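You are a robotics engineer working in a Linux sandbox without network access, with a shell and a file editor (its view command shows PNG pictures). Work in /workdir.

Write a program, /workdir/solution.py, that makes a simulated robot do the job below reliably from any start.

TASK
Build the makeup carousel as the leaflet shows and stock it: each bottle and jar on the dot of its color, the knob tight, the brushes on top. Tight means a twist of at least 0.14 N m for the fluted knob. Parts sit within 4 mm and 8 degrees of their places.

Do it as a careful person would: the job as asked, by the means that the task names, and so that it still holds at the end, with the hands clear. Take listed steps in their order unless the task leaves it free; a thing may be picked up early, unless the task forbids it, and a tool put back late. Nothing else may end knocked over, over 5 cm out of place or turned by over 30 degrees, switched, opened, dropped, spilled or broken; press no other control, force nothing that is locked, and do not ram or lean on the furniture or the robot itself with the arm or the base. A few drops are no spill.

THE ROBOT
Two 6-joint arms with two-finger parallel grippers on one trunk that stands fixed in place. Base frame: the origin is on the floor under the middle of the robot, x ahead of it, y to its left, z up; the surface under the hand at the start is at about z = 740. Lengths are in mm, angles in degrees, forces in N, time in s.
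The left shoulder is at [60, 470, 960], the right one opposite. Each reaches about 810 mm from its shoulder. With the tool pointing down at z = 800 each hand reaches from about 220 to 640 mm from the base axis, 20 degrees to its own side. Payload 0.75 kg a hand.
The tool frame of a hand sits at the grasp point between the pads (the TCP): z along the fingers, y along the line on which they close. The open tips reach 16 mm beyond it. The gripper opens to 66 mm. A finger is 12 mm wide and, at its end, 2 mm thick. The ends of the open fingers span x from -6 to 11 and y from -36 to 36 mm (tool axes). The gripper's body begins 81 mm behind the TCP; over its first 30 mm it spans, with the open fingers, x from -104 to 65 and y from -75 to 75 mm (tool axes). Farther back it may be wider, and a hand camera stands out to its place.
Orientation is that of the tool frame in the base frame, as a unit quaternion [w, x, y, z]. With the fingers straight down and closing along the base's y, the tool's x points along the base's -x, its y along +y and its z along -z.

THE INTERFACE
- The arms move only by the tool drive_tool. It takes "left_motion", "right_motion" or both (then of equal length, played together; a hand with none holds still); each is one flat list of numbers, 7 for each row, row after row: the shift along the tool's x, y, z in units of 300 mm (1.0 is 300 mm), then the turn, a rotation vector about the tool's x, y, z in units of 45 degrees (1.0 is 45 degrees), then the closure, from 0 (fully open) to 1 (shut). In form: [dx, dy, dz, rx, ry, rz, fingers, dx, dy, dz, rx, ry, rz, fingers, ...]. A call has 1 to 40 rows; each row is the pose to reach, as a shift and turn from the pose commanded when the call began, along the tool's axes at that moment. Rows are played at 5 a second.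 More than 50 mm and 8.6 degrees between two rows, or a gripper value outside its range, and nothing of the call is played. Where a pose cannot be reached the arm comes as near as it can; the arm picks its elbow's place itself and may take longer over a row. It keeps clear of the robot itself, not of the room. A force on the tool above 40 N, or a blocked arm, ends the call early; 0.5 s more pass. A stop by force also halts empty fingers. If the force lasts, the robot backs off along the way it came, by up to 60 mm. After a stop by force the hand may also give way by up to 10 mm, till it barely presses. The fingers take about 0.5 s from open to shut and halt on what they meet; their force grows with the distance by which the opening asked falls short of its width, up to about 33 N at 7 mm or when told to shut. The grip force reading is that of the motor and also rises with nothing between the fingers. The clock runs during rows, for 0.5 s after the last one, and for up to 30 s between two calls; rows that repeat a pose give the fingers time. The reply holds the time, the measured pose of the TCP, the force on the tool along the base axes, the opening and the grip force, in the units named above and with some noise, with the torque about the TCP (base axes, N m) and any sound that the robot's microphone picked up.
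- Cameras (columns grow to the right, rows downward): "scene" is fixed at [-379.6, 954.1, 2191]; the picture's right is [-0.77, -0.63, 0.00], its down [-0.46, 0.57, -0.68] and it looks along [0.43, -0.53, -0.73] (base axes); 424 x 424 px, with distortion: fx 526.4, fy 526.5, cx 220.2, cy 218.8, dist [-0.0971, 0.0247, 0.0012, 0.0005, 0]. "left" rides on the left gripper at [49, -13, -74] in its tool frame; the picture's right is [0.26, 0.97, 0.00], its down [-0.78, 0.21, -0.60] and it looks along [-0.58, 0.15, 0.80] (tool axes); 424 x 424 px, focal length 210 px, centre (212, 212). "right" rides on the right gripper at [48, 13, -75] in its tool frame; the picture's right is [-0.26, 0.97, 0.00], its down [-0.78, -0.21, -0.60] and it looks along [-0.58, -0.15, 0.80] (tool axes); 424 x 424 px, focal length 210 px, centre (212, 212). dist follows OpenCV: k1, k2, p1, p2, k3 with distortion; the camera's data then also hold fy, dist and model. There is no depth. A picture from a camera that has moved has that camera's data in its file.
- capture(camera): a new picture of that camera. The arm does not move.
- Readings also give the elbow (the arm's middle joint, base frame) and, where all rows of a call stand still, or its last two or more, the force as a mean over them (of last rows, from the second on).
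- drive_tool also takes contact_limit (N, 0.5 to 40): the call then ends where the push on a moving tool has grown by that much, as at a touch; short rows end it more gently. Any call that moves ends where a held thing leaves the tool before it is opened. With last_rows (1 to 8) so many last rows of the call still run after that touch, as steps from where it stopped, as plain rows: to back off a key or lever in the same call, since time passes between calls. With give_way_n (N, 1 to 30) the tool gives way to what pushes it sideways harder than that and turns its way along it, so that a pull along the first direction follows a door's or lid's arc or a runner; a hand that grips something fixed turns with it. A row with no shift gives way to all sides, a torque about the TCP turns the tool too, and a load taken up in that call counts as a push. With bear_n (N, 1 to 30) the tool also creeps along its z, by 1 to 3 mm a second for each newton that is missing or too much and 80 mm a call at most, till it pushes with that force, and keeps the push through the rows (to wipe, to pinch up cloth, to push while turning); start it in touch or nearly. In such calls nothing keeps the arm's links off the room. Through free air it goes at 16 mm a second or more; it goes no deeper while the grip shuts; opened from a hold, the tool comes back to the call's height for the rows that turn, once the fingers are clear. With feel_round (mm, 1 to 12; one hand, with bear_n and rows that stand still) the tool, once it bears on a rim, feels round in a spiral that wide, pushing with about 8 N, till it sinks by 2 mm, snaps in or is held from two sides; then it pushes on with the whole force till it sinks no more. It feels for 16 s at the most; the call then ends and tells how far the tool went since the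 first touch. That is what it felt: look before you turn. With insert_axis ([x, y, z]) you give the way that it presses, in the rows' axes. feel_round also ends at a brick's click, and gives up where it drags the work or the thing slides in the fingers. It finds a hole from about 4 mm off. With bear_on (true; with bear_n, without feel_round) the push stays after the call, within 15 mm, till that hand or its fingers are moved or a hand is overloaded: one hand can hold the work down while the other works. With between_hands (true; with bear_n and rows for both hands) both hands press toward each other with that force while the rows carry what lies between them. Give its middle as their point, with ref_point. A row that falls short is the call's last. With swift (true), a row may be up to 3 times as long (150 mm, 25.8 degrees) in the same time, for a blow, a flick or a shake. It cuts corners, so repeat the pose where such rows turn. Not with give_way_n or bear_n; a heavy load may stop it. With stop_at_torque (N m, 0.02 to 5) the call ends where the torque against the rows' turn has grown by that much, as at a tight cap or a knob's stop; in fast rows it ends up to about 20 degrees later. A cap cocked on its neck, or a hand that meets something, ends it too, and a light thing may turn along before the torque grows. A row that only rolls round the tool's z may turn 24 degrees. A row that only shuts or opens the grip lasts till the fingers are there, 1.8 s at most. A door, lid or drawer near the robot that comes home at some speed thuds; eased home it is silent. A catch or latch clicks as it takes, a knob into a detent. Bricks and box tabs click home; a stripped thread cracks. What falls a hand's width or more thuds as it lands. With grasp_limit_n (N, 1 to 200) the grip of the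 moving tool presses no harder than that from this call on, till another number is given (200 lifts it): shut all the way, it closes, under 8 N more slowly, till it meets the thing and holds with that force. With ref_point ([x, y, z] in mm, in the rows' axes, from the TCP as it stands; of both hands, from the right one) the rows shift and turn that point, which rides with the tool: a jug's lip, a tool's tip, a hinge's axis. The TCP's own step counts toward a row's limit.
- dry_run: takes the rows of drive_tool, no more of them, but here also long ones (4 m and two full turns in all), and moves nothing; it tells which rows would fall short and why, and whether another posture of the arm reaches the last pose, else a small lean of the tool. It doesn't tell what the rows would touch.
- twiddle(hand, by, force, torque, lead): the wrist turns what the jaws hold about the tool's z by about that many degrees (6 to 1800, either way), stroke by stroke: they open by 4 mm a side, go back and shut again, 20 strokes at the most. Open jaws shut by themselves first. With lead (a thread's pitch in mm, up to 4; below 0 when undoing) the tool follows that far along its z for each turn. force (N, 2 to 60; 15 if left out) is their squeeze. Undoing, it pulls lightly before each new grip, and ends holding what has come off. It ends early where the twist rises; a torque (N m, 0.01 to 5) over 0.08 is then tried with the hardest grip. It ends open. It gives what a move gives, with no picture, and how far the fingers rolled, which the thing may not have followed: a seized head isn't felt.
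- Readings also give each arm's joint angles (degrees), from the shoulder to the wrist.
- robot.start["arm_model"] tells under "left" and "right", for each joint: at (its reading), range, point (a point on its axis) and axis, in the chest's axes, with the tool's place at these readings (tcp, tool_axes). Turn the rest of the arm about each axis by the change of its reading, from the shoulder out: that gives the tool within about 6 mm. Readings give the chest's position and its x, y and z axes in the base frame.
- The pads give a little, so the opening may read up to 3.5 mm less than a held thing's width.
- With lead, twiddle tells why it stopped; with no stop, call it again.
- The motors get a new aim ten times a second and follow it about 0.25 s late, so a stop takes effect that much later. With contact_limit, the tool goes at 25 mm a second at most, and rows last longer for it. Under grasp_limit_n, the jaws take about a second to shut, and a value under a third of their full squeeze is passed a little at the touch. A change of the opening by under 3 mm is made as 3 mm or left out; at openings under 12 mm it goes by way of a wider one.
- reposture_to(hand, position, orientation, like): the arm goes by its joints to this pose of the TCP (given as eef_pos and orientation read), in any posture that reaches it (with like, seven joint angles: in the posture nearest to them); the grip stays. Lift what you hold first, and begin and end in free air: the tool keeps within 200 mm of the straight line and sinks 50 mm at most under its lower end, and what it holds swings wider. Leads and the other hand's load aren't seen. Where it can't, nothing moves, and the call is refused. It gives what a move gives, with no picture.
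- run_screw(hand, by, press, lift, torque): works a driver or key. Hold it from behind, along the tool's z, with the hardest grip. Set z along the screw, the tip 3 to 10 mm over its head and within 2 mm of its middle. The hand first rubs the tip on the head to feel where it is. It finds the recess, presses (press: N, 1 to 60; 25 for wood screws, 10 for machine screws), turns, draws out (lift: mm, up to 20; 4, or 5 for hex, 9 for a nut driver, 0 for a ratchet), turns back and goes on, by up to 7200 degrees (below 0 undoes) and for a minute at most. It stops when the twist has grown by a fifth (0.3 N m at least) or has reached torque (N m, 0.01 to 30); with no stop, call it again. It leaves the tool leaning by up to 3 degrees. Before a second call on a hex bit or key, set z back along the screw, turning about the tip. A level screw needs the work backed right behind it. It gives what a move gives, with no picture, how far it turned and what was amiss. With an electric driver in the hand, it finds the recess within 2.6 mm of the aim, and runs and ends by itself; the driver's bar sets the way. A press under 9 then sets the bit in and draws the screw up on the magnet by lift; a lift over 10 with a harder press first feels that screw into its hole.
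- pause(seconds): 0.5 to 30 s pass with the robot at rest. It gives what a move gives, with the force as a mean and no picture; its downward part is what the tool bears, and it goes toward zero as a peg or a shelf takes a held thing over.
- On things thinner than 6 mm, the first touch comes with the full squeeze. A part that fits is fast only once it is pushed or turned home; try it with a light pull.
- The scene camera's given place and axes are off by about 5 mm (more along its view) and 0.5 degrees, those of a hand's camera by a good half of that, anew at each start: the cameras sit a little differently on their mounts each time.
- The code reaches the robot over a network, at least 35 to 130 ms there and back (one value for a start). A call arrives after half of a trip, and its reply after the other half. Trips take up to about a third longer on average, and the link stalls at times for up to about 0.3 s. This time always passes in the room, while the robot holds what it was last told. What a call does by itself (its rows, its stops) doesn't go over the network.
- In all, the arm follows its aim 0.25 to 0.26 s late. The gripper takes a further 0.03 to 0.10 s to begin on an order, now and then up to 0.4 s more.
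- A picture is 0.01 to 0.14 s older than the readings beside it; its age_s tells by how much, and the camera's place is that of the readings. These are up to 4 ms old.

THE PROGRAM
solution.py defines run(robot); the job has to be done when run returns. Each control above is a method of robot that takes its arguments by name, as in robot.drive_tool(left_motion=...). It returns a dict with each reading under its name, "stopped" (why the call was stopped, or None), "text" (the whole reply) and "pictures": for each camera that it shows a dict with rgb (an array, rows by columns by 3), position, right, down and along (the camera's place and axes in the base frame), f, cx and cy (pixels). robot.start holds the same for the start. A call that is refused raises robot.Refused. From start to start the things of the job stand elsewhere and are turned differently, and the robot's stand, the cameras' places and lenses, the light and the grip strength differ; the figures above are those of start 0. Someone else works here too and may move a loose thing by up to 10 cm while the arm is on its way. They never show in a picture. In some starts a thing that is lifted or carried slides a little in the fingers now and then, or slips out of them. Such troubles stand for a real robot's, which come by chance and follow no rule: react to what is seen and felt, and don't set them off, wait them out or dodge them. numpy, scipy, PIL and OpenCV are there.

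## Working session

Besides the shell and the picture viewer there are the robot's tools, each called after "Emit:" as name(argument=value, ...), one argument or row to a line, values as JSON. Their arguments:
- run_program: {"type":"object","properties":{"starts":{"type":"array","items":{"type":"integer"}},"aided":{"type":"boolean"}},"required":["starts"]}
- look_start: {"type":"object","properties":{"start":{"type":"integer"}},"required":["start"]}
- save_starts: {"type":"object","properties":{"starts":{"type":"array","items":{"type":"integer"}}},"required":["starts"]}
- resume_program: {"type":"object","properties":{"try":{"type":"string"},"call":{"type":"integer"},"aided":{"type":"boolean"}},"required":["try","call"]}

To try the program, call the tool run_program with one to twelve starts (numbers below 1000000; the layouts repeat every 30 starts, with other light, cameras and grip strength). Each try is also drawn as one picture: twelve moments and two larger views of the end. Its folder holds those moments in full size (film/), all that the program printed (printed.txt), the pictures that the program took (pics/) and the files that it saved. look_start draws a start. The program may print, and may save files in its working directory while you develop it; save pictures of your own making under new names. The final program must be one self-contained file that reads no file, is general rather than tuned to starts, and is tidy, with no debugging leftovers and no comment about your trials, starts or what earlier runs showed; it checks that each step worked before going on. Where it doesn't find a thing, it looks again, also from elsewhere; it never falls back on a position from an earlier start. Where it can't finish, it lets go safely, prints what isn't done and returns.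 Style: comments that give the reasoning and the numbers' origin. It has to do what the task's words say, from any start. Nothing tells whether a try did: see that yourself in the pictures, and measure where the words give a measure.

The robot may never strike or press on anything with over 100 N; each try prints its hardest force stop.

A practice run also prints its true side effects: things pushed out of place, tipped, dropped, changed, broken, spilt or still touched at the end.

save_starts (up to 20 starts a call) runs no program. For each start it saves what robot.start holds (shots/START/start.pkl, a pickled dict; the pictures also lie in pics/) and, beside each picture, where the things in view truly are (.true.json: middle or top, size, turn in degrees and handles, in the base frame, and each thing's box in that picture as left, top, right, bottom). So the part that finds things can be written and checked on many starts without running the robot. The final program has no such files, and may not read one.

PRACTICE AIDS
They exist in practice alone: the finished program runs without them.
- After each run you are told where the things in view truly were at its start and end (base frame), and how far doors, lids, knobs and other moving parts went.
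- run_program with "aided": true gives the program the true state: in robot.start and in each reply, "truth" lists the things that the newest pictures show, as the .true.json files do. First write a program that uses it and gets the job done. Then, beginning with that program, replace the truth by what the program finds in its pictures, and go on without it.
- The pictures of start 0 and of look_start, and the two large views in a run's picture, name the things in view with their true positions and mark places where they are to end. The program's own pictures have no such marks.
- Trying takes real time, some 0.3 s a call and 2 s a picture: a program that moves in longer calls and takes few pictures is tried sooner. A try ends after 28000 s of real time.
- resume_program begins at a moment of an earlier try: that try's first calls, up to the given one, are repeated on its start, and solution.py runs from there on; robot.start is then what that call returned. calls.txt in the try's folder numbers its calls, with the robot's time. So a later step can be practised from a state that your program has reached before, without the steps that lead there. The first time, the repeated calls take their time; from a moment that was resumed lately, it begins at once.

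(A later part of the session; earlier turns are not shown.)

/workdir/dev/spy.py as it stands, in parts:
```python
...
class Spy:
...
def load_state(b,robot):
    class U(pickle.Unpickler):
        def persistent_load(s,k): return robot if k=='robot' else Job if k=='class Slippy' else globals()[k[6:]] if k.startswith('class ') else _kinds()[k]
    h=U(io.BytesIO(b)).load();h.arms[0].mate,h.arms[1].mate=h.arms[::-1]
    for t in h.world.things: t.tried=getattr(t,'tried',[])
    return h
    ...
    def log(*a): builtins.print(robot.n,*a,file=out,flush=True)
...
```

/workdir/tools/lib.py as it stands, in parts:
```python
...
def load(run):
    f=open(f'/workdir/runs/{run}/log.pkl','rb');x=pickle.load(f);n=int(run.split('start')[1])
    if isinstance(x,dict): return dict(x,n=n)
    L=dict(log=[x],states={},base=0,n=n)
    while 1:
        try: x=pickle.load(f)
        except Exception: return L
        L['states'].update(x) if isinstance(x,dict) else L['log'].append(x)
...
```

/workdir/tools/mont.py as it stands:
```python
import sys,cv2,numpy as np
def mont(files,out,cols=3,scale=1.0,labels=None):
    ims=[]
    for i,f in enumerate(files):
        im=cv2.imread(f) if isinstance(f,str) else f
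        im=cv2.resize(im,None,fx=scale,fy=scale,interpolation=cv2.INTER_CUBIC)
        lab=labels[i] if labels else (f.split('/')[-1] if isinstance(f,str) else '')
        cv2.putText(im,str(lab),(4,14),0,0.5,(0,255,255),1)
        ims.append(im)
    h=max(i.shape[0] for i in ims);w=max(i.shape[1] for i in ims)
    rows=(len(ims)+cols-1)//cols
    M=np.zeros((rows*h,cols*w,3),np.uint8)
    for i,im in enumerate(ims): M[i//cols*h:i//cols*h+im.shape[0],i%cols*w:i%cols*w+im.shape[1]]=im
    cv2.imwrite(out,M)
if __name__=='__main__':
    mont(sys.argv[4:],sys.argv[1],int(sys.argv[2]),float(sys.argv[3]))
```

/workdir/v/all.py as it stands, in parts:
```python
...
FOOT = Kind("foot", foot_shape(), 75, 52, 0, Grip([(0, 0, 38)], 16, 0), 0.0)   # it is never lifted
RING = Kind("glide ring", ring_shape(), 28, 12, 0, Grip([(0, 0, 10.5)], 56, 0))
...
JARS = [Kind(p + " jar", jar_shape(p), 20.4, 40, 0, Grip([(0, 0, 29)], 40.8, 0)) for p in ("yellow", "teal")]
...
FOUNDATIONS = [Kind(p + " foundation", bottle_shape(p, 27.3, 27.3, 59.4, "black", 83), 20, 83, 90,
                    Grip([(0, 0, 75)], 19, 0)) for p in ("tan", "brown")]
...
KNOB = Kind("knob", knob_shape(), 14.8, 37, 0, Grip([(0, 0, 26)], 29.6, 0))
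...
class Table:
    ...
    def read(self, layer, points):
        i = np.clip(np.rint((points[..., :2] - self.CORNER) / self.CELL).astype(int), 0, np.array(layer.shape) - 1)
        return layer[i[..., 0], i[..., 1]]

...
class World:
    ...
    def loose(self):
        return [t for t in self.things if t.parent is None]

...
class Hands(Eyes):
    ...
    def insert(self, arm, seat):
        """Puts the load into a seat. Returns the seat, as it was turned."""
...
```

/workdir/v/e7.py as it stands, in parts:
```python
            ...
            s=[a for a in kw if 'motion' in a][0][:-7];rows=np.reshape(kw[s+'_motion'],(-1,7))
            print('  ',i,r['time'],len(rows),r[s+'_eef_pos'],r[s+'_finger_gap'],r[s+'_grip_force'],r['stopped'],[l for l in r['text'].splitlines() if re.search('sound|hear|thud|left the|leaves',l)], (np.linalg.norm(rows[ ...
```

```bash
cd /workdir; cat src/c_parts.py; cat dev/spy.py; cat tools/lib.py tools/lg.sh tools/cut.py
```

```text
# --------------------------------------------------------------------------------- parts
# All sizes were measured in close-up pictures of the hand cameras.

def foot_shape():
    s = Shape(2.93)
    s.circle(72.5, 14)
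    s.solid("gold", prism(polygon(72.5), 0, 14))
    s.barrel("steel", 8, 14, 49)
    s.circle(5.4, 52)
    return s


def ring_shape():
    s = Shape()
    s.barrel("steel", 28, 1, 12, bore=8.55)
    s.circle(28, 1)
    s.circle(28, 12)
    s.circle(8.55, 12, hole=True)
    return s


# The turntable's pockets: the middle, the kind of thing that fits, and the pocket's turn.
POCKETS = [((36.55, 72.6), "jar"), ((72.6, 36.55), "jar"), ((72.6, -36.55), "lacquer"), ((36.55, -72.6), "lacquer"),
           ((-54.1, -56.0), "perfume"), ((-36.55, 72.6), "foundation"), ((-72.6, 36.55), "foundation")]
FLOOR, POCKET_TOP = 5.0, 19.0   # heights on the turntable


def turntable_shape():
    s = Shape(2.93)
    s.circle(113, 20.2, "white")
    s.circle(109.25, 20.2, "white", hole=True)
    s.solid("white", prism(polygon(113), 0, 20.2), prism(polygon(109.9), FLOOR - 0.5, 99))
    for at, kind in POCKETS:
        if kind in ("jar", "lacquer"):
            inner, outer = (20.65, 23.75) if kind == "jar" else (15.5, 18.65)
            s.circle(outer, POCKET_TOP, "white", at)
            s.circle(inner, POCKET_TOP - 1, "white", at, hole=True)
            outer, inner = polygon(outer, at), polygon(inner * 1.01, at)
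        else:
            sizes = ((48.0, 25.3), (55.0, 32.8)) if kind == "perfume" else ((29.3, 29.3), (36.9, 36.9))
            inner, outer = (rectangle(*size, at) for size in sizes)
            s.loop(outer, POCKET_TOP, "white")
            s.loop(inner, POCKET_TOP - 1, "white", hole=True)
        s.solid("white", prism(outer, FLOOR, POCKET_TOP), prism(inner, 0, 99))
        s.circle(10.8, FLOOR + 0.3, "black", at)
    for yaw, y in itertools.product(range(0, 360, 90), (4.8, -4.8)):
        wall = rectangle(24.5, 1.85, (97.2, y), yaw)
        s.loop(wall, 20.3, "white")
        s.solid("white", prism(wall, FLOOR, 20.3))
    s.loop(rectangle(24, 24), 36.2)
    s.solid("white", prism(rectangle(24, 24), FLOOR, 36.2))
    return s


def jar_shape(paint):
    s = Shape()
    s.barrel(paint, 19.9, 3, 28.5)
    s.circle(19.9, 3, paint)
    s.circle(19.8, 28.5)
    s.barrel(None, 20.1, 28.5, 39.5)   # the lid's side mirrors whatever is near
    s.solid("steel", prism(polygon(20.1), 39.5, 40))
    s.circle(20.1, 40)
    return s


def lacquer_shape(paint):
    s = Shape()
    s.barrel(paint, 15, 1, 37)
    s.circle(15, 1, paint)
    s.circle(15, 37)
    s.solid(paint, prism(polygon(11), 37, 40))
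    s.barrel("black", 8.08, 41.7, 74)
    s.circle(8.08, 41.7, "black")
    s.circle(8.08, 74)
    return s


def bottle_shape(paint, length, width, shoulder, cap, top):
    s = Shape()
    s.block(paint, rectangle(length, width), 1, shoulder)
    s.loop(rectangle(length, width), 1, paint)
    s.barrel(cap, 9.2, shoulder, top)
    s.circle(9.2, top)
    return s


def column_shape():
    s = Shape()
    s.block("white", rectangle(32, 32), 0, 102.3)
    s.loop(rectangle(32, 32), 0)
    s.block("white", rectangle(16, 16), 102.3, 106.3)
    s.barrel("steel", 4, 106.3, 122)
    s.circle(4, 122)
    for yaw, y in itertools.product(range(0, 360, 90), (3.9, -3.9)):
        s.block("white", rectangle(7, 3.2, (19.5, y), yaw), 0, 98)
    return s


PLATE = np.array([(-44, 0), (44, 0), (44, 50), (7.9, 100), (-44, 100)], float)   # x and z; tall side at -x


def divider_shape():
    s = Shape()
    s.plate("pink", PLATE, 2, np.eye(4))
    return s


RACK_SLOTS = [upright(0, 42 - 28 * i, 4, 180 * i) for i in range(4)]


def rack_shape(dividers=()):
    s = Shape(2.93)
    s.block("rack", rectangle(104.3, 116.4), 0, 19.75)
    s.loop(rectangle(104.3, 116.4), 0)
    for slot in RACK_SLOTS:
        s.loop(rectangle(90, 5.5, slot[:2, 3]), 19.75, hole=True)
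    for T in dividers:
        s.plate("pink", PLATE, 2, T)
    return s


CUPS = [48.3 * turn(2, 45 + 90 * i)[:2, 0] for i in range(4)]
DECK_FLOOR = 6.9


def deck_shape():
    s = Shape(2.93)
    s.circle(69.2, 0.8, "pink")
    s.circle(69.5, DECK_FLOOR)
    s.loop(rectangle(16.8, 16.8), DECK_FLOOR, hole=True)
    s.solid("pink", prism(polygon(69.2), 0, DECK_FLOOR), prism(rectangle(16.8, 16.8), -1, 9))
    for at in CUPS:
        s.barrel("pink", 15.7, DECK_FLOOR, 19.2, at, bore=12.4)
        s.circle(15.4, 20.7, at=at)
        s.circle(12.4, 19.9, at=at, hole=True)
    return s


def knob_shape():
    s = Shape(1.47)
    s.barrel(None, 8.7, 0, 20)   # the hub and the flutes mirror whatever is near
    s.circle(8.7, 0)
    s.barrel(None, 14.7, 20, 34)
    s.circle(14.4, 20)
    s.solid("gold", prism(polygon(11.9), 34, 37))
    s.circle(11.9, 37)
    return s


def brush_shape():
    s = Shape()
    s.barrel("black", 11.5, 1.2, 30.7)
    s.circle(11.5, 1.2, "black")
    s.barrel(None, 11.8, 30.7, 41.3)   # the ferrule mirrors whatever is near
    s.circle(11.8, 30.7)
    s.circle(11.9, 41.3)
    head = ((11.5, 41.3), (15.9, 56), (17.3, 61.5), (14.9, 68.5))
    for low, high in zip(head, head[1:]):
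        s.flank(*low, *high, "bristle")
    s.circle(*head[-1])
    for r, z0, z1 in ((11.5, 41.3, 48), (13.5, 48, 56), (15.9, 56, 65), (14.9, 65, 68.5)):
        s.solid("bristle", prism(polygon(r), z0, z1))
    return s


# A finger's corners in the tool's frame, y counted from half the gap: the four of its tip,
# then the same four at its root (near the camera or far, inner or outer).
FINGER = np.array([(7.1, 0.6, 17.1), (-2.8, 0.6, 17.1), (7.1, 3.6, 17.1), (-2.8, 3.6, 17.1),
                   (23, 7.9, -54), (-29, 7.9, -54), (20.6, 36.7, -54), (-29, 30, -54)])


def fingers(gap):
    return [(FINGER + (0, gap / 2, 0)) * (1, way, 1) for way in (1, -1)]


def fingers_shape(gap):
    """The edges with which the open fingers stand out against the room."""
    s = Shape(1.47)
    for way, c in zip((1, -1), fingers(gap)):
        run = [c[2] + 0.38 * (c[6] - c[2]), c[2], c[0], c[1], c[1] + 0.8 * (c[5] - c[1])][::way]
        for a, b in zip(run, run[1:]):
            if norm(a - b) > 5:
                s.line(a, b, "black")
    return s


@functools.cache
def hand_balls(side, gap):
    """Balls (middle and radius, in the tool's frame) that fill a hand, up to its wrist."""
    share = np.linspace(0, 1, 12)[:, None, None] ** 1.5
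    edges = np.vstack([(c[:4] + share * (c[4:] - c[:4])).reshape(-1, 3) for c in fingers(gap)])
    body = ([(0, y, -83, 23) for y in np.linspace(-56, 56, 7)]   # the rail
            + [(x, way * (gap / 2 + 20), -54, 17) for x in (-12, 8) for way in (1, -1)]   # the fingers' roots
            + [(54, 13 * MIRROR[side], -80, 16), (-80, -8, -120, 28), (-80, 8, -120, 28)]   # cameras
            + [(0, 0, z, 38) for z in (-125, -160, -200)])
    return np.vstack([np.c_[edges, np.zeros(len(edges))], body])
import pickle, time, io, os, sys
np.set_printoptions(linewidth=200,suppress=True,precision=2)
class Spy:
    def __init__(s,robot):
        s._r=robot;s.start=robot.start;s.Refused=robot.Refused;s.n=0;s.f=open('log.pkl','wb');s.put(('start',{},robot.start))
    def put(s,x): pickle.dump(x,s.f);s.f.flush()
    def __getattr__(s,name):
        f=getattr(s._r,name)
        def call(**kw):
            r=f(**kw);s.n+=1;s.put((name,kw,r));return r
        return call
def _kinds():
    return {('%s%d'%(k.name,k is EMPTY_RACK)):k for k in KIT+[DIVIDER,EMPTY_RACK]}
def save_state(obj,robot):
    class P(pickle.Pickler):
        def persistent_id(s,o):
            if o is robot: return 'robot'
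            if isinstance(o,Kind): return '%s%d'%(o.name,o is EMPTY_RACK)
            if isinstance(o,type) and globals().get(o.__name__) is o and o.__module__==Kind.__module__: return 'class '+o.__name__
    f=io.BytesIO();P(f).dump(obj);return f.getvalue()
def load_state(b,robot):
    class U(pickle.Unpickler):
        def persistent_load(s,k): return robot if k=='robot' else Job if k=='class Slippy' else globals()[k[6:]] if k.startswith('class ') else _kinds()[k]
    h=U(io.BytesIO(b)).load();h.arms[0].mate,h.arms[1].mate=h.arms[::-1]
    for t in h.world.things: t.tried=getattr(t,'tried',[])
    return h
def harness(robot,body):
    import builtins,traceback,resource
    robot=Spy(robot);t0=time.time();count=collections.Counter();out=open('log.txt','w');said=[]
    def log(*a): builtins.print(robot.n,*a,file=out,flush=True)
    def say(*a): log('SAY',*a);said.append(' '.join(map(str,(robot.n,*a))))
    globals()['print']=say
    Eyes.log=lambda s,*a:log(*a)
    def mark(s,k):
        count[k]+=1;k+=str(count[k]);robot.put({k:(robot.n,save_state(s,robot))})
        log('MARK',k,round(time.time()-t0),round(time.process_time()),resource.getrusage(0).ru_maxrss//1000)
    Eyes.mark=mark
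    def seen(s): robot.capture(camera='scene');s.mark('trouble')
    Eyes.seen=seen
    try: body(robot)
    except Exception as e: log(traceback.format_exc());said.append('END %r %s'%(e,[f.name for f in traceback.extract_tb(e.__traceback__)][2:]))
    builtins.print(*[s[:110] for s in said[-3:]],sep='\n')
import sys,pickle,glob,time,json
sys.path.insert(0,'/workdir/tools')
from mont import mont
exec(compile(''.join(open(f).read() for f in sorted(glob.glob('/workdir/src/*.py'))),'/workdir/v/all.py','exec'))
open('/workdir/v/all.py','w').write(''.join(open(f).read() for f in sorted(glob.glob('/workdir/src/*.py'))))
np.set_printoptions(linewidth=200,suppress=True,precision=2)
def draw(p,items,size=620,box=None,gamma=.8):
    px=np.vstack([p.outline(m[s],T)[0] for sh,T in items for m,s in [p.visible(sh,T)]]+[np.zeros((0,2))])
    if box is None: c=(px.min(0)+px.max(0))/2;r=(px.max(0)-px.min(0)).max()/2+8
    else: c=np.array(box[:2],float);r=box[2]
    z=size/2/r;M=np.array([[z,0,size/2-z*c[0]],[0,z,size/2-z*c[1]]])
    im=cv2.warpAffine((255*(np.asarray(p.data['rgb'])[...,::-1]/255)**gamma).astype('u1'),M,(size,size),flags=cv2.INTER_CUBIC)
    for q in px: cv2.circle(im,tuple(np.rint((q*z+M[:,2])*16).astype(int)),14,(0,0,255),-1,cv2.LINE_AA,4)
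    return im
def survey_pictures(L):
    cal={s:Calibration(s) for s in SHOULDER};P=[];S0=[]
    for side in cal:
        S=[s for s in L["shots"] if s[0]==side];d=dict(S[0][3]["pictures"][side]);d["rgb"]=np.mean([s[3]["pictures"][side]["rgb"] for s in S],0)
        f=Picture(d,None,None).fit(fingers_shape(S[0][2]),inverse(camera_mount(side)),firmness(Calibration.SPREAD[12:]),reaches=(24,16,10,6,4,3,2,1.5,1.5))
        S0.append(Sighting(cal[side],S[0][1],None,f))
    adjust(S0,{})
    for side,q,gap,r in L["shots"]:
        p=Picture(r["pictures"][side],cal[side],q);p.cover_fingers(gap);P.append(p)
    return cal,P,S0
def load(run):
    f=open(f'/workdir/runs/{run}/log.pkl','rb');x=pickle.load(f);n=int(run.split('start')[1])
    if isinstance(x,dict): return dict(x,n=n)
    L=dict(log=[x],states={},base=0,n=n)
    while 1:
        try: x=pickle.load(f)
        except Exception: return L
        L['states'].update(x) if isinstance(x,dict) else L['log'].append(x)
def truth(L):
    out={}
    for n,kw,r in L['log']:
        for t in r.get('truth') or []: out[(t['name'],*t['centre'])]=t
    return list(out.values())
exec(open('/workdir/dev/spy.py').read())
def state(run,key): return load_state(load(run)['states'][key][1],None)
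def shots(run,h=None):
    """{call number: Picture} with the calibration of the run's last state"""
    L=load(run);h=h or load_state(list(L['states'].values())[-1][1],None);cal={a.side:a.calibration for a in h.arms};out={};last=L['log'][0][2]
    for i,(n,kw,r) in enumerate(L['log']):
        if n=='capture' and kw['camera']!='scene':
            s=kw['camera'];p=Picture(r['pictures'][s],cal[s],read_joints(s,last));p.gap=last[s+'_finger_gap'];p.cover_fingers(p.gap);out[i+L['base']]=p
        elif 'time' in r and 'left_eef_pos' in r: last=r
    return out
def bgr(p): return np.asarray(p.data['rgb'])[...,::-1].astype('u1').copy()
#!/bin/bash
# run from to [exclude]
awk -v a=$2 -v b=$3 '$1>=a && $1<=b' /workdir/runs/$1/log.txt | grep -v -E "${4:-XXXX}" | sed -E 's/ +/ /g; s/\[ /[/g; s/([0-9]\.[0-9])[0-9]( |\])/\1\2/g; s/-0\. /0 /g; s/ 0\. / 0 /g' | cut -c1-110
import sys;sys.path.insert(0,'/workdir/tools')
from lib import *
L=load(sys.argv[1]);ims=[]
caps=[i for i,(n,kw,r) in enumerate(L['log']) if n=='capture']
for a in sys.argv[2:]:
    i=max(c for c in caps if c<=int(a));n,kw,r=L['log'][i]
    im=(255*(np.asarray(r['pictures'][kw['camera']]['rgb'])[...,::-1]/255)**.8).astype('u1').copy();cv2.putText(im,str(i),(5,20),0,.7,(0,0,255),2);ims.append(im)
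cv2.imwrite('/workdir/v/a.png',np.vstack([np.hstack((ims+[ims[0]*0]*6)[k:k+3]) for k in range(0,len(ims),3)]))
```

```bash
cd /workdir; for s in 98 61 64; do echo == $s; grep -E "SAY|TEST" runs/040_start$s/log.txt | cut -c1-130; done; ls runs/040_start98; cat runs/040_start98/printed.txt | tail -20
```

```text
== 98
119 TEST drop glide ring 109 0
125 SAY Try 1 with the glide ring: the glide ring slipped out of the fingers.
135 SAY Try 2 with the glide ring: the glide ring is not where it was.
170 TEST drop knob 60 10
177 SAY Try 1 with the knob: the knob slipped out of the fingers.
189 SAY Try 2 with the knob: the knob is not where it was.
475 SAY Try 1 with the tan foundation: the tan foundation is not where it was.
531 SAY Try 2 with the tan foundation: the tan foundation is not to be found.
551 SAY Try 3 with the tan foundation: the fingers missed the tan foundation.
608 SAY Try 4 with the tan foundation: the tan foundation is not to be found.
663 SAY Try 5 with the tan foundation: the tan foundation is not to be found.
718 SAY Try 6 with the tan foundation: the tan foundation is not to be found.
773 SAY Try 7 with the tan foundation: the tan foundation is not to be found.
774 SAY Giving up: the tan foundation would not go into its place.
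774 SAY Not done: the deck is not in its place; the tan foundation is not in its place; the brown foundation is not in its place; 
== 61
143 TEST drop glide ring 17 10
149 SAY Try 1 with the glide ring: the glide ring slipped out of the fingers.
276 TEST drop teal jar 29 0
283 SAY Try 1 with the teal jar: the teal jar slipped out of the fingers.
314 SAY Try 2 with the teal jar: there was no way to move the teal jar.
336 SAY Try 3 with the teal jar: there was no way to move the teal jar.
362 SAY Try 4 with the teal jar: there was no way to move the teal jar.
387 SAY Try 5 with the teal jar: there was no way to move the teal jar.
414 SAY Try 6 with the teal jar: there was no way to move the teal jar.
439 SAY Try 7 with the teal jar: there was no way to move the teal jar.
440 SAY Giving up: the teal jar would not go into its place.
442 SAY Not done: the deck is not in its place; the perfume is not in its place; the purple lacquer is not in its place; the red l
== 64
610 TEST drop knob 49 0
617 SAY Try 1 with the knob: the knob slipped out of the fingers.
630 SAY Try 2 with the knob: the knob is not where it was.
641 SAY Try 3 with the knob: the knob is not where it was.
656 SAY Try 4 with the knob: the fingers missed the knob.
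663 SAY Try 5 with the knob: the knob is not where it was.
679 SAY Try 6 with the knob: the knob cannot be set down the way it lies in the fingers.
779 SAY Try 7 with the knob: the knob does not sit right.
780 SAY Giving up: the knob would not go into its place.
782 SAY Not done: the brush is not in its place; the brush is not in its place; the brush is not in its place; the brush is not in
calls.txt
film
film.png
log.pkl
log.txt
pics
printed.txt
solution.py
773 Try 7 with the tan foundation: the tan foundation is not to be found.
774 Giving up: the tan foundation would not go into its place.
774 Not done: the deck is not in its place; the tan foundation is not in its place; the brown foundation is no
```

```bash
cd /workdir; tools/lg.sh 040_start98 460 620; python3 tools/cut.py 040_start98 474 480 484 488 540 551
```

```text
460 held right [-0.6 -0.1 -0.1 0.8 0.3 0.2] 0.8 0.48
460 spot turntable [-0.3 0.4 -0.1 -0.2 ] 0.8 0.36
465 held right [-0.1 0.0 -0.0 0.1 0.3 -0.0] 0.9 0.44
465 rocked [0. 0.1 -0.2 -0.1 -0.3 0.0] 0.8 0.27
465 lie [-0.2 -0.5 5.4 -0.0 0.8 -0.1] 0.4 [-0.3, 1.0, 1.6]
466 lowered -2 [0.9 0.2 -1.8 -0.0 -0.1 -0.2 ] [2.3, 4.4, 5.4]
468 held right [0.0 0.0 -0.0 -0.0 0.5 -0.1 ] 0.8 0.35
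468 rocked [-0.0 0.2 -0.3 -0.0 -0.4 0.0] 0.8 0.25
468 lie [0.6 0.1 -1. 0.1 0.6 -0.1] 0.4 [-3.9, -6.1, 1.0]
471 spot turntable [-0.2 0.5 -0.2 0.1] 0.8 0.4
471 after [0.7 0.7 0.4 -0.0 -0.8 0.1] 0.9 0.64
471 MARK perfume1 1062 62 249
471 plan tan foundation right 0.2 20
475 spot tan foundation [5.9 5.5 0 -0.4 ] 0.1 0.73
475 SAY Try 1 with the tan foundation: the tan foundation is not where it was.
476 MARK trouble5 1073 63 249
478 spot tan foundation [0.1 -2.2 0 0.4] 0.1 0.76
480 spot tan foundation [7.4 9.3 0 0.0] 0.1 0.77
483 spot tan foundation [0. 0 0 -0.] 0.0 0.0
531 SAY Try 2 with the tan foundation: the tan foundation is not to be found.
532 MARK trouble6 1195 72 249
535 spot tan foundation [0. -7.2 2.1 0 ] 0.1 0.54
538 spot tan foundation [0. -6.5 4.3 0 ] 0.2 0.54
538 spot tan foundation [0.0 1.8 18.3 0 ] 0.5 0.45
538 stow tan foundation left 2.8 [565. -55.] 60
540 spot tan foundation [0. -6.2 1.4 0 ] 0.5 0.25
542 spot tan foundation [0 -3.7 0.2 0.0] 0.5 0.19
550 grip 22.7 [-0.3 -0.0 -0.3 -0.2 0.3 0.0]
551 SAY Try 3 with the tan foundation: the fingers missed the tan foundation.
552 MARK trouble7 1227 76 249
556 spot tan foundation [0. 0.7 2.2 0 ] 0.1 0.51
558 spot tan foundation [0. -1.0 4.6 0 ] 0.2 0.44
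561 spot tan foundation [0 -2.1 7.1 0 ] 0.1 0.58
608 SAY Try 4 with the tan foundation: the tan foundation is not to be found.
609 MARK trouble8 1355 86 249
611 spot tan foundation [0 -1.7 1.0 0 ] 0.2 0.51
613 spot tan foundation [0. -8.6 11.6 0 ] 0.2 0.5
616 spot tan foundation [0 -0.1 3.7 0 ] 0.1 0.59
```

View /workdir/v/a.png

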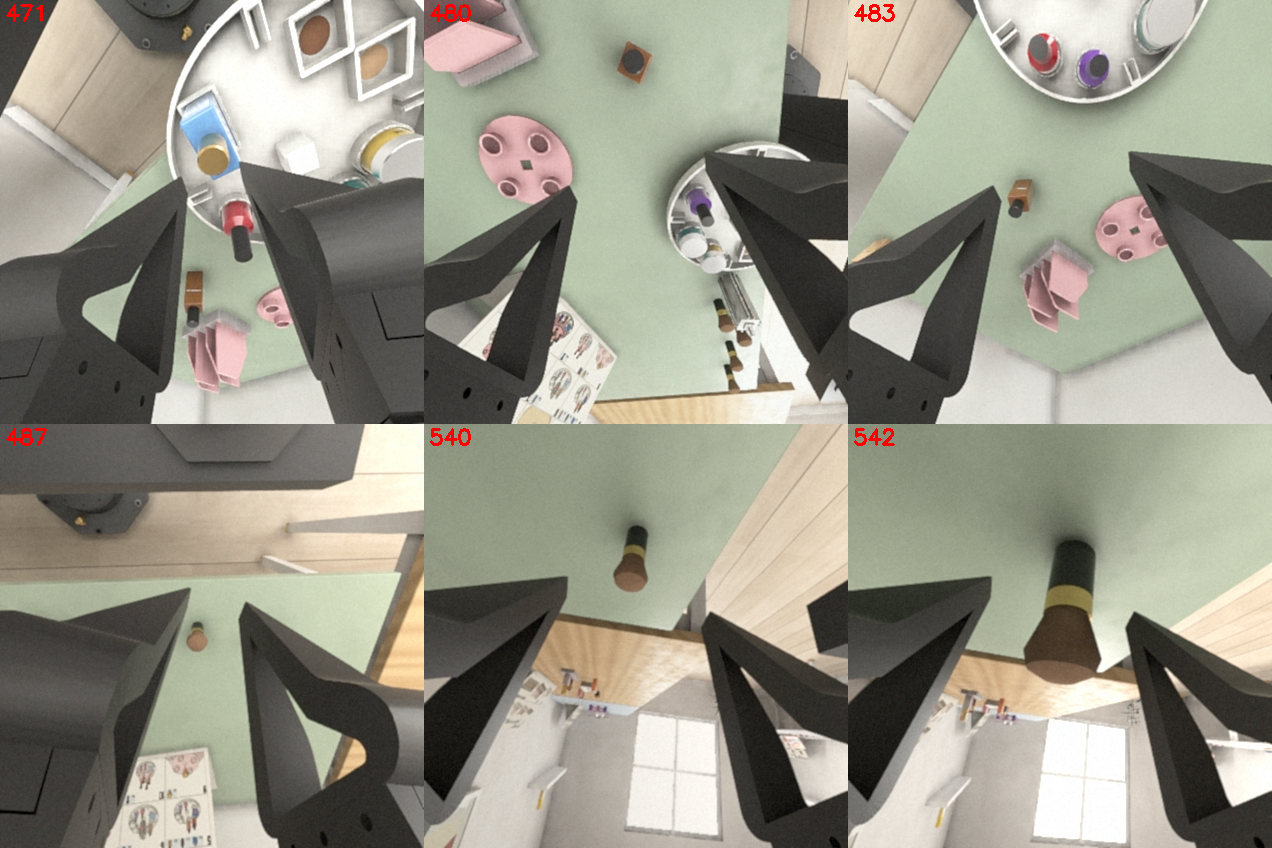

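```bash
cd /workdir; cat > v/h1.py <<'E'
import sys;sys.path.insert(0,'/workdir/tools')
from lib import *
run=sys.argv[1];name=sys.argv[2]
L=load(run);last=None
for i,(n,kw,r) in enumerate(L['log']):
    for t in r.get('truth') or []:
        if name in t['name']:
            c=tuple(np.round(t['centre']))
            if c!=last and (len(sys.argv)<4 or int(sys.argv[3])<=i<=int(sys.argv[4])): print(i,n,{k:v for k,v in t.items() if k not in('box',)})
            last=c
E
python3 v/h1.py 040_start98 "tan" | cut -c1-250; python3 - <<'E'
import sys;sys.path.insert(0,'/workdir/tools')
from lib import *
L=load('040_start98')
for k in ('perfume1','trouble5','trouble6','trouble7'):
    h=load_state(L['states'][k][1],None)
    print(k,[(t.name[:7],np.round(t.spot),t.lies) for t in h.world.loose()])
E
python3 tools/cut.py 040_start98 475 476 478 520 523 526
```

```text
perfume1 [('foot', array([371., -39.]), np.False_), ('deck', array([ 677., -190.]), np.False_), ('rack', array([ 647., -364.]), np.False_), ('tan fou', array([ 487., -170.]), np.False_), ('brown f', array([ 480., -270.]), np.False_), ('brush', array([368., 299.]), np.False_), ('brush', array([394., 574.]), np.False_), ('brush', array([385., 427.]), np.False_), ('brush', array([406., 228.]), np.False_), ('column', array([380., 155.]), np.False_), ('knob', array([ 370., -563.]), np.False_)]
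trouble5 [('foot', array([371., -39.]), np.False_), ('deck', array([ 677., -190.]), np.False_), ('rack', array([ 647., -364.]), np.False_), ('tan fou', array([ 487., -170.]), np.False_), ('brown f', array([ 480., -270.]), np.False_), ('brush', array([368., 299.]), np.False_), ('brush', array([394., 574.]), np.False_), ('brush', array([385., 427.]), np.False_), ('brush', array([406., 228.]), np.False_), ('column', array([380., 155.]), np.False_), ('knob', array([ 370., -563.]), np.False_)]
trouble6 [('foot', array([371., -39.]), np.False_), ('deck', array([ 677., -190.]), np.False_), ('rack', array([ 647., -364.]), np.False_), ('tan fou', array([395., 361.]), np.True_), ('brown f', array([ 480., -270.]), np.False_), ('brush', array([368., 299.]), np.False_), ('brush', array([394., 574.]), np.False_), ('brush', array([385., 427.]), np.False_), ('brush', array([406., 228.]), np.False_), ('column', array([380., 155.]), np.False_), ('knob', array([ 370., -563.]), np.False_)]
trouble7 [('foot', array([371., -39.]), np.False_), ('deck', array([ 677., -190.]), np.False_), ('rack', array([ 647., -364.]), np.False_), ('tan fou', array([392., 644.]), np.True_), ('brown f', array([ 480., -270.]), np.False_), ('brush', array([368., 299.]), np.False_), ('brush', array([394., 574.]), np.False_), ('brush', array([385., 427.]), np.False_), ('brush', array([406., 228.]), np.False_), ('column', array([380., 155.]), np.False_), ('knob', array([ 370., -563.]), np.False_)]
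```

View /workdir/v/a.png

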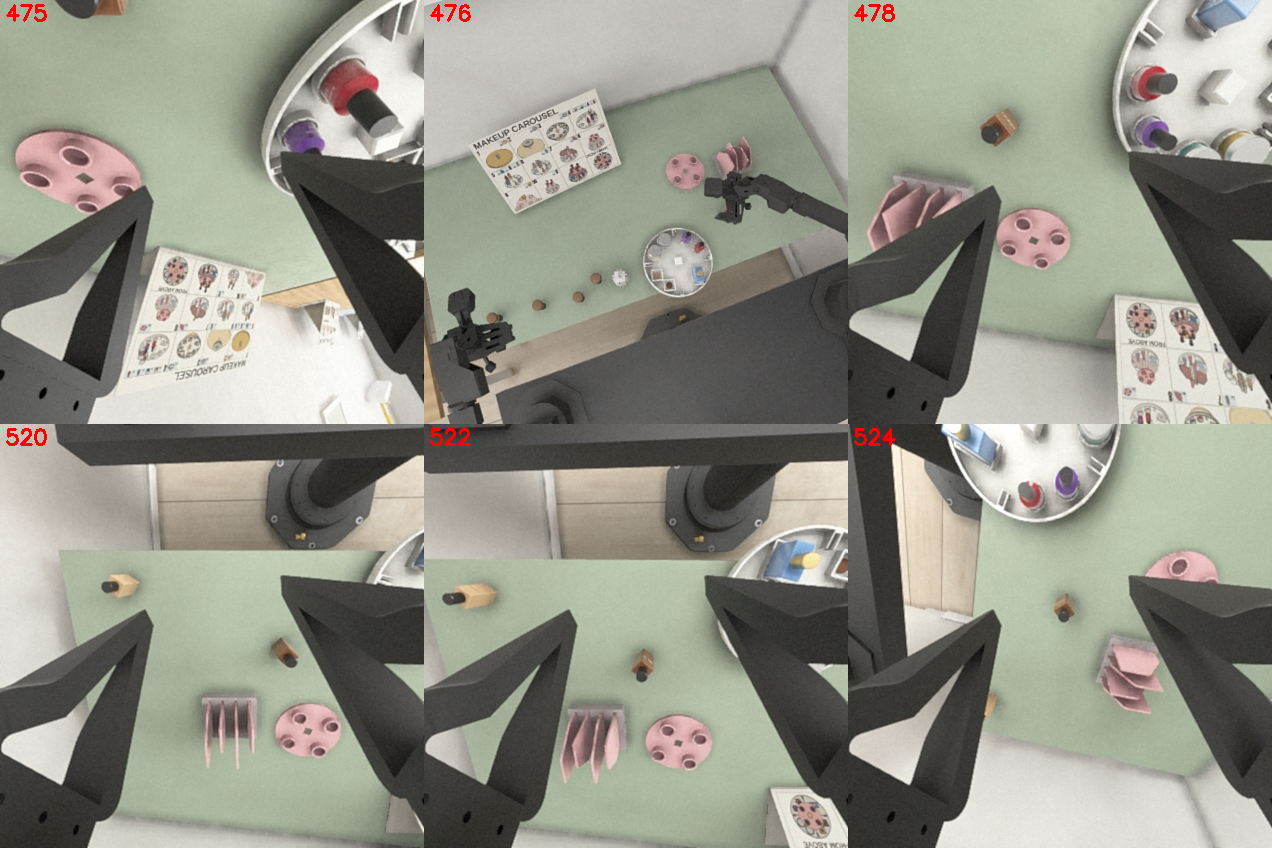

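```bash
cd /workdir; tools/lg.sh 040_start98 160 225; python3 - <<'E'
import sys;sys.path.insert(0,'/workdir/tools')
from lib import *
L=load('040_start98')
for k in ('survey1','trouble3','trouble4','foot1'):
    h=load_state(L['states'][k][1],None)
    print(k,L['states'][k][0],[(t.name[:7],np.round(t.spot).tolist(),bool(t.lies)) for t in h.world.loose() if t.kind in (KNOB,FOUNDATIONS[0],RING,FOOT)])
E
python3 tools/cut.py 040_start98 160 178 182 186 189 196
```

```text
160 stow knob right 0.1 [370. -565.] 10
164 spot knob [0.5 0.9 -0.0 0 ] 0.9 0.51
166 spot knob [-0.0 -0.1 -0.0 0 ] 0.9 0.53
170 grip 28.4 [0.4 0.3 0.6 -0.0 -0.0 -0.0]
170 TEST drop knob 60 10
177 SAY Try 1 with the knob: the knob slipped out of the fingers.
178 MARK trouble3 464 38 249
184 spot knob [2.6 1.7 0 0 ] 0.0 0.3
186 spot knob [1.3 2.9 0 0. ] 0.0 0.27
186 spot knob [0.8 2.2 0 0.0] 1.0 0.12
186 stow knob right 0.1 [370. -565.] 10
189 spot knob [0.6 -2.9 0 -0.0] 1.0 0.06
189 SAY Try 2 with the knob: the knob is not where it was.
190 MARK trouble4 487 42 249
192 spot knob [-1.7 -7.7 0 -0.0] 0.7 0.11
192 stow knob right 0.4 [370. -565.] 10
195 spot knob [-0.3 1.5 0 0 ] 0.7 0.29
197 spot knob [-1.4 -2.0 0 0. ] 0.6 0.27
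202 grip 28.8 [0.2 -0.2 0.9 -0.0 -0.0 0.1]
205 held right [1.6 0.4 0.1 0.1 -1.2 -0.2] 0.3 0.41
205 slid? [3.5 0.0 13.8 0.0 -16.8 -0.0] 0.4 0.37
205 slid? [-16.3 0.0 -7.0 -0.4 32.6 1.5] 0.4 0.71
207 lowered -2 [-0.9 2.0 -0.4 0.2 -0.0 -0.2] [2.0, 2.2, 10.9]
216 spot foot [2.1 -0.6 -0.0 0 ] 0.8 1.0
218 spot foot [0.0 0.7 0.3 0 ] 0.9 0.74
223 grip 15.5 [0.8 -0.7 0.7 -0.3 0.2 0.3]
survey1 49 [('foot', [610.0, 111.0], False), ('tan fou', [487.0, -170.0], False), ('glide r', [374.0, -95.0], False), ('knob', [358.0, -12.0], False)]
trouble3 178 [('foot', [610.0, 111.0], False), ('tan fou', [487.0, -170.0], False), ('glide r', [537.0, -518.0], False)]
trouble4 190 [('foot', [610.0, 111.0], False), ('tan fou', [487.0, -170.0], False), ('glide r', [537.0, -518.0], False), ('knob', [492.0, -156.0], False)]
foot1 232 [('foot', [372.0, -38.0], False), ('tan fou', [487.0, -170.0], False), ('glide r', [537.0, -518.0], False), ('knob', [370.0, -563.0], False)]
```

View /workdir/v/a.png

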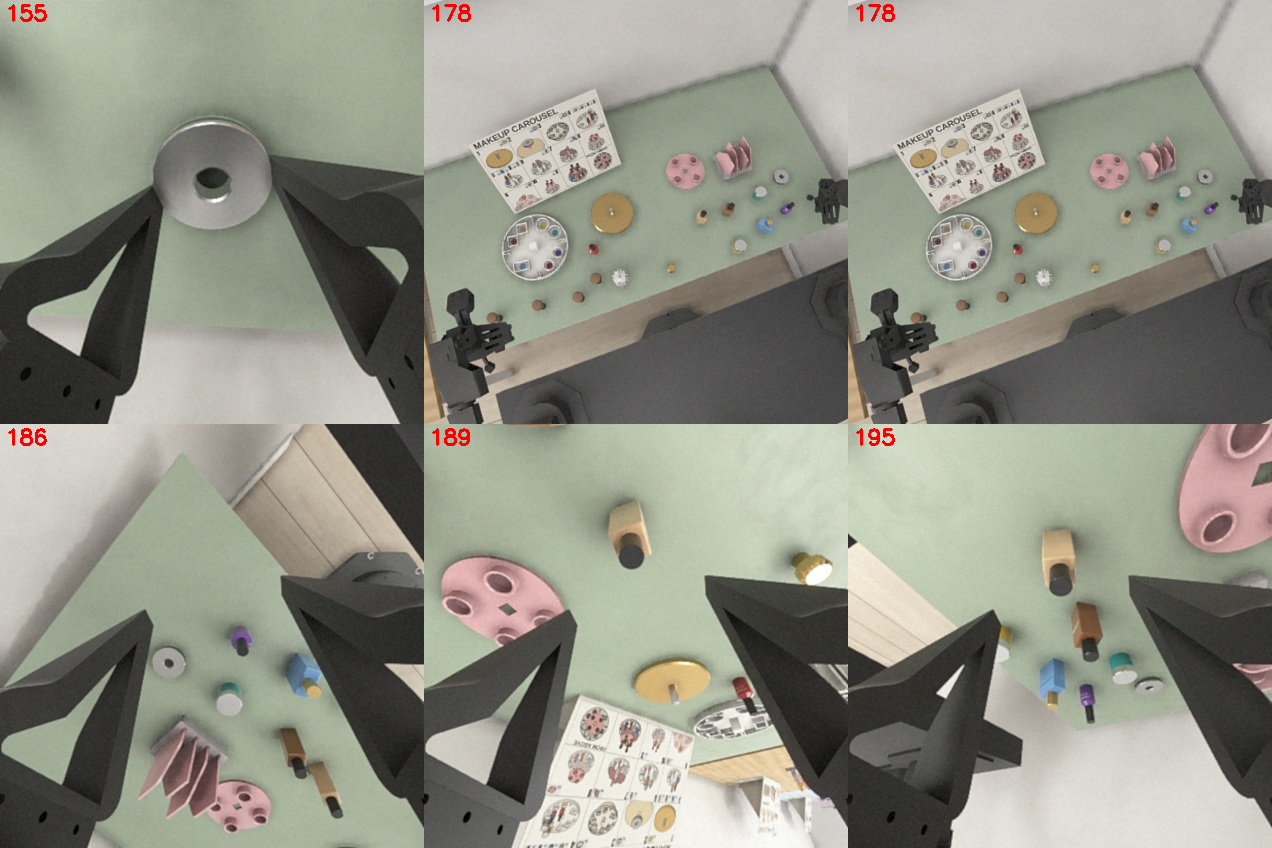

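```bash
cd /workdir; tools/lg.sh 040_start61 265 340; python3 - <<'E'
import sys;sys.path.insert(0,'/workdir/tools')
from lib import *
L=load('040_start61')
for k in L['states']:
    h=load_state(L['states'][k][1],None)
    if 'trouble' in k: print(k,L['states'][k][0],[(t.name[:7],np.round(t.spot).tolist(),bool(t.lies)) for t in h.world.things if t.kind in (JARS[1],)])
E
python3 tools/cut.py 040_start61 274 284 290 296 310 315
```

```text
269 spot teal jar [0.3 -0.7 0.0 0.0] 0.7 0.63
271 spot teal jar [-0.0 -0.3 0.0 0 ] 0.8 0.63
276 grip 39.6 [-0.4 0.5 -0.0 0.3 -0.1 0.2]
276 TEST drop teal jar 29 0
283 SAY Try 1 with the teal jar: the teal jar slipped out of the fingers.
284 MARK trouble2 678 54 249
292 spot teal jar [-0.1 -1.9 0.0 0 ] 0.7 0.2
292 stow tan foundation right 0.0 [325. -385.] 0
295 spot tan foundation [-0.8 -0.2 -0.0 -1.1] 0.9 0.63
297 spot tan foundation [-0.0 0.0 -0.0 -0.4] 0.9 0.62
305 grip 17.8 [-0.3 -0.0 0.4 0.2 0.4 0 ]
309 held right [-0.1 0.1 0.3 -0.0 -0.6 -0.5] 0.9 0.42
311 lowered -2 [-0.7 -0.1 1.2 0.2 0.2 0.1] [-3.4, -1.2, 19.8]
314 SAY Try 2 with the teal jar: there was no way to move the teal jar.
315 MARK trouble3 772 79 249
319 spot teal jar [0.1 0.0 0.0 0.0] 0.8 0.2
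319 stow perfume right 0.0 [430. -445.] 0
321 spot perfume [0.7 0.2 0.0 1.1] 0.9 0.64
323 spot perfume [-0.5 0.2 0.0 0.3] 0.9 0.63
327 grip 17.8 [1.0 -0.6 -0.1 0.3 -0.1 -0.1]
331 held right [-0.4 -0.0 -0.1 -0.6 0.5 0.3] 0.9 0.43
333 lowered -2 [-0.4 0.4 0.9 -0.0 -0.1 0.4] [-9.3, 0.1, 14.1]
336 SAY Try 3 with the teal jar: there was no way to move the teal jar.
337 MARK trouble4 846 103 249
trouble1 150 [('teal ja', [232.0, 244.0], False)]
trouble2 284 [('teal ja', [279.0, -25.0], False)]
trouble3 315 [('teal ja', [281.0, -23.0], False)]
trouble4 337 [('teal ja', [281.0, -23.0], False)]
trouble5 363 [('teal ja', [280.0, -23.0], False)]
trouble6 388 [('teal ja', [280.0, -23.0], False)]
trouble7 415 [('teal ja', [280.0, -24.0], False)]
trouble8 440 [('teal ja', [280.0, -23.0], False)]
```

View /workdir/v/a.png

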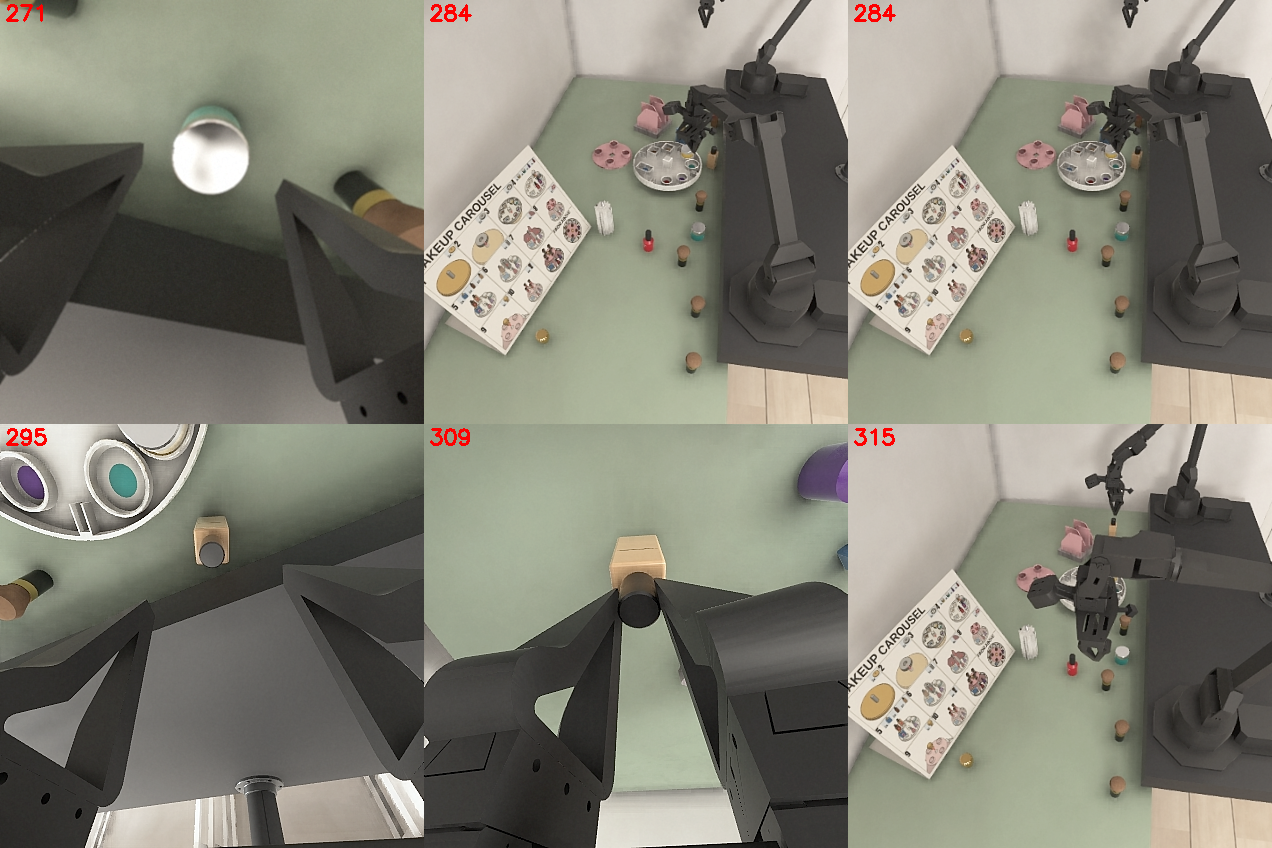

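```bash
cd /workdir; for s in 88 69 75 84 72 77 89; do echo == $s; grep -E "SAY|TEST" runs/040_start$s/log.txt | cut -c1-110 | head -24; done
```

```text
== 88
72 SAY Try 1 with the teal jar: the teal jar is not where it was.
356 TEST drop perfume 33 10
362 SAY Try 1 with the perfume: the perfume slipped out of the fingers.
619 TEST drop divider 37 10
625 SAY Try 1 with the divider: the divider slipped out of the fingers.
651 SAY Try 2 with the divider: there was no way to move the divider.
672 SAY Try 3 with the divider: there was no way to move the divider.
693 SAY Try 4 with the divider: there was no way to move the divider.
714 SAY Try 5 with the divider: there was no way to move the divider.
736 SAY Try 6 with the divider: there was no way to move the divider.
792 SAY Try 7 with the divider: the divider is not to be found.
793 SAY Giving up: the divider would not go into its place.
793 SAY Not done: the deck is not in its place; the brush is not in its place; the brush is not in its place; 
== 69
542 TEST drop divider 13 10
548 SAY Try 1 with the divider: the divider slipped out of the fingers.
== 75
80 TEST drop knob 37 10
88 SAY Try 1 with the knob: the knob slipped out of the fingers.
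105 SAY Try 2 with the knob: the knob is not where it was.
116 SAY Try 3 with the knob: the knob is not where it was.
122 SAY Try 4 with the knob: the knob is not where it was.
130 SAY Try 5 with the knob: the knob is not where it was.
145 SAY Try 6 with the knob: the fingers missed the knob.
164 SAY Try 7 with the knob: the fingers missed the knob.
165 SAY Try 1 with the foot: the knob would not go into its place.
201 SAY Try 1 with the glide ring: the glide ring cannot be set down the way it lies in the fingers.
204 SAY Try 2 with the glide ring: the glide ring slipped out of the fingers.
223 SAY Try 3 with the glide ring: the glide ring cannot be set down the way it lies in the fingers.
323 SAY Try 1 with the yellow jar: the yellow jar slipped out of the fingers.
445 TEST drop perfume 57 0
451 SAY Try 1 with the perfume: the perfume slipped out of the fingers.
515 SAY Try 2 with the perfume: the perfume is not where it was.
624 SAY Try 1 with the brown foundation: the brown foundation slipped out of the fingers.
665 TEST drop column 37 0
671 SAY Try 1 with the column: the column slipped out of the fingers.
722 TEST drop divider 16 20
728 SAY Try 1 with the divider: the divider slipped out of the fingers.
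== 84
59 TEST drop deck 15 0
65 SAY Try 1 with the deck: the deck slipped out of the fingers.
358 TEST drop purple lacquer 72 10
364 SAY Try 1 with the purple lacquer: the purple lacquer slipped out of the fingers.
598 TEST drop divider 29 20
604 SAY Try 1 with the divider: the divider slipped out of the fingers.
633 SAY Try 2 with the divider: there was no way to move the divider.
== 72
98 TEST drop column 40 0
105 SAY Try 1 with the column: the column slipped out of the fingers.
137 SAY Try 2 with the column: there was no way to move the column.
163 SAY Try 3 with the column: there was no way to move the column.
181 TEST drop turntable 31 0
187 SAY Try 1 with the turntable: the turntable slipped out of the fingers.
210 SAY Try 4 with the column: there was no way to move the column.
234 SAY Try 5 with the column: there was no way to move the column.
259 SAY Try 6 with the column: there was no way to move the column.
287 SAY Try 7 with the column: there was no way to move the column.
288 SAY Try 1 with the foot: the column would not go into its place.
367 SAY Try 1 with the turntable: the turntable does not lie in the fingers as it should.
402 SAY Try 2 with the turntable: the turntable does not lie in the fingers as it should.
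439 SAY Try 3 with the turntable: the turntable does not lie in the fingers as it should.
480 SAY Try 4 with the turntable: the left hand has come down on something.
747 TEST drop brown foundation 65 10
753 SAY Try 1 with the brown foundation: the brown foundation slipped out of the fingers.
783 SAY Try 2 with the brown foundation: there was no way to move the brown foundation.
868 SAY Try 1 with the column: there was no way to move the column.
884 TEST drop brush 36 0
889 SAY Try 1 with the brush: the brush slipped out of the fingers.
913 SAY Try 2 with the column: there was no way to move the column.
938 SAY Try 3 with the column: there was no way to move the column.
959 SAY Try 4 with the column: there was no way to move the column.
== 77
82 TEST drop red lacquer 40 0
88 SAY Try 1 with the red lacquer: the red lacquer slipped out of the fingers.
115 SAY Try 2 with the red lacquer: there was no way to move the red lacquer.
174 SAY Try 3 with the red lacquer: the red lacquer is not to be found.
208 SAY Try 4 with the red lacquer: there was no way to move the red lacquer.
241 SAY Try 5 with the red lacquer: there was no way to move the red lacquer.
267 SAY Try 6 with the red lacquer: there was no way to move the red lacquer.
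284 TEST drop column 67 0
289 SAY Try 1 with the column: the column slipped out of the fingers.
314 SAY Try 2 with the column: there was no way to move the column.
327 TEST drop brush 22 0
332 SAY Try 1 with the brush: the brush slipped out of the fingers.
359 SAY Try 3 with the column: there was no way to move the column.
378 SAY Try 4 with the column: there was no way to move the column.
397 SAY Try 5 with the column: there was no way to move the column.
416 SAY Try 6 with the column: there was no way to move the column.
435 SAY Try 7 with the column: there was no way to move the column.
436 SAY Try 7 with the red lacquer: the column would not go into its place.
437 SAY Try 1 with the foot: the red lacquer would not go into its place.
464 SAY Try 1 with the red lacquer: there was no way to move the red lacquer.
486 SAY Try 2 with the red lacquer: there was no way to move the red lacquer.
507 SAY Try 3 with the red lacquer: there was no way to move the red lacquer.
531 SAY Try 4 with the red lacquer: there was no way to move the red lacquer.
551 SAY Try 5 with the red lacquer: there was no way to move the red lacquer.
== 89
404 TEST drop column 13 20
410 SAY Try 1 with the column: the column slipped out of the fingers.
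441 SAY Try 2 with the column: there was no way to move the column.
1059 SAY The carousel is built and stocked.
```

```bash
cd /workdir; cat > v/h2.py <<'E'
import sys;sys.path.insert(0,'/workdir/tools')
from lib import *
import re,os
for d in sorted(glob.glob('/workdir/runs/03[1-9]_start*')):
    run=os.path.basename(d)
    if run[:3] in('037',) or not os.path.exists(d+'/log.txt'): continue
    lines=open(d+'/log.txt').read().splitlines()
    ev=[(int(l.split()[0]),l) for l in lines if 'slipped out' in l]
    if not ev: continue
    grips=[int(l.split()[0]) for l in lines if l.split()[1:2]==['grip']]
    L=load(run)
    for n,l in ev:
        g=max(x for x in grips if x<=n)
        r0=L['log'][g][2]
        for side in('left','right'):
            if r0[side+'_finger_gap']<60 and r0[side+'_grip_force']>5:
                k=next((i for i in range(g,n+1) if 'time' in L['log'][i][2] and L['log'][i][2].get('stopped')),n)
                r=L['log'][k][2]
                print(run,l.split('the ')[1][:16],k-g,np.round(np.subtract(r[side+'_eef_pos'],r0[side+'_eef_pos'])),r[side+'_finger_gap'],str(r['stopped'])[:60])
E
python3 v/h2.py
```

```text
Traceback (most recent call last):
  File "/workdir/v/h2.py", line 11, in <module>
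    L=load(run)
  File "/workdir/tools/lib.py", line 26, in load
    f=open(f'/workdir/runs/{run}/log.pkl','rb');x=pickle.load(f);n=int(run.split('start')[1])
FileNotFoundError: [Errno 2] No such file or directory: '/workdir/runs/031_start11/log.pkl'
```

```bash
cd /workdir; sed -i "s|not os.path.exists(d+'/log.txt')|not os.path.exists(d+'/log.txt') or not os.path.exists(d+'/log.pkl')|; s|03\[1-9\]_start|0[34][0-9]_start|" v/h2.py; sed -i "s|ev=\[(int(l.split()\[0\]),l) for l in lines if 'slipped out' in l\]|tests=[int(l.split()[0]) for l in lines if 'TEST' in l];ev=[(int(l.split()[0]),l) for l in lines if 'slipped out' in l and 'SAY' in l and not any(0<int(l.split()[0])-t<12 for t in tests)]|" v/h2.py; python3 v/h2.py; df -h /workdir | tail -1
```

```text
039_start68 perfume:  1 [ 1.  1. 86.] 0.0 stopped in row 6 (right hand): the held thing left the tool;
039_start68 turntable:  1 [  2.   2. 101.] 0.0 stopped in row 11 (left hand): the held thing left the tool;
039_start87 deck:  1 [ 2. -1. 91.] 0.0 stopped in row 6 (right hand): the held thing left the tool;
040_start75 glide ring:  2 [ 1. -1. 94.] 0.0 stopped in row 6 (right hand): the held thing left the tool;
040_start75 yellow jar:  1 [ 1. -2. 93.] 0.0 stopped in row 6 (right hand): the held thing left the tool;
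040_start75 brown foundation 1 [ 1. -3. 85.] 0.0 stopped in row 5 (right hand): the held thing left the tool;
/dev/vda        252G   12G   70G  14% /
```

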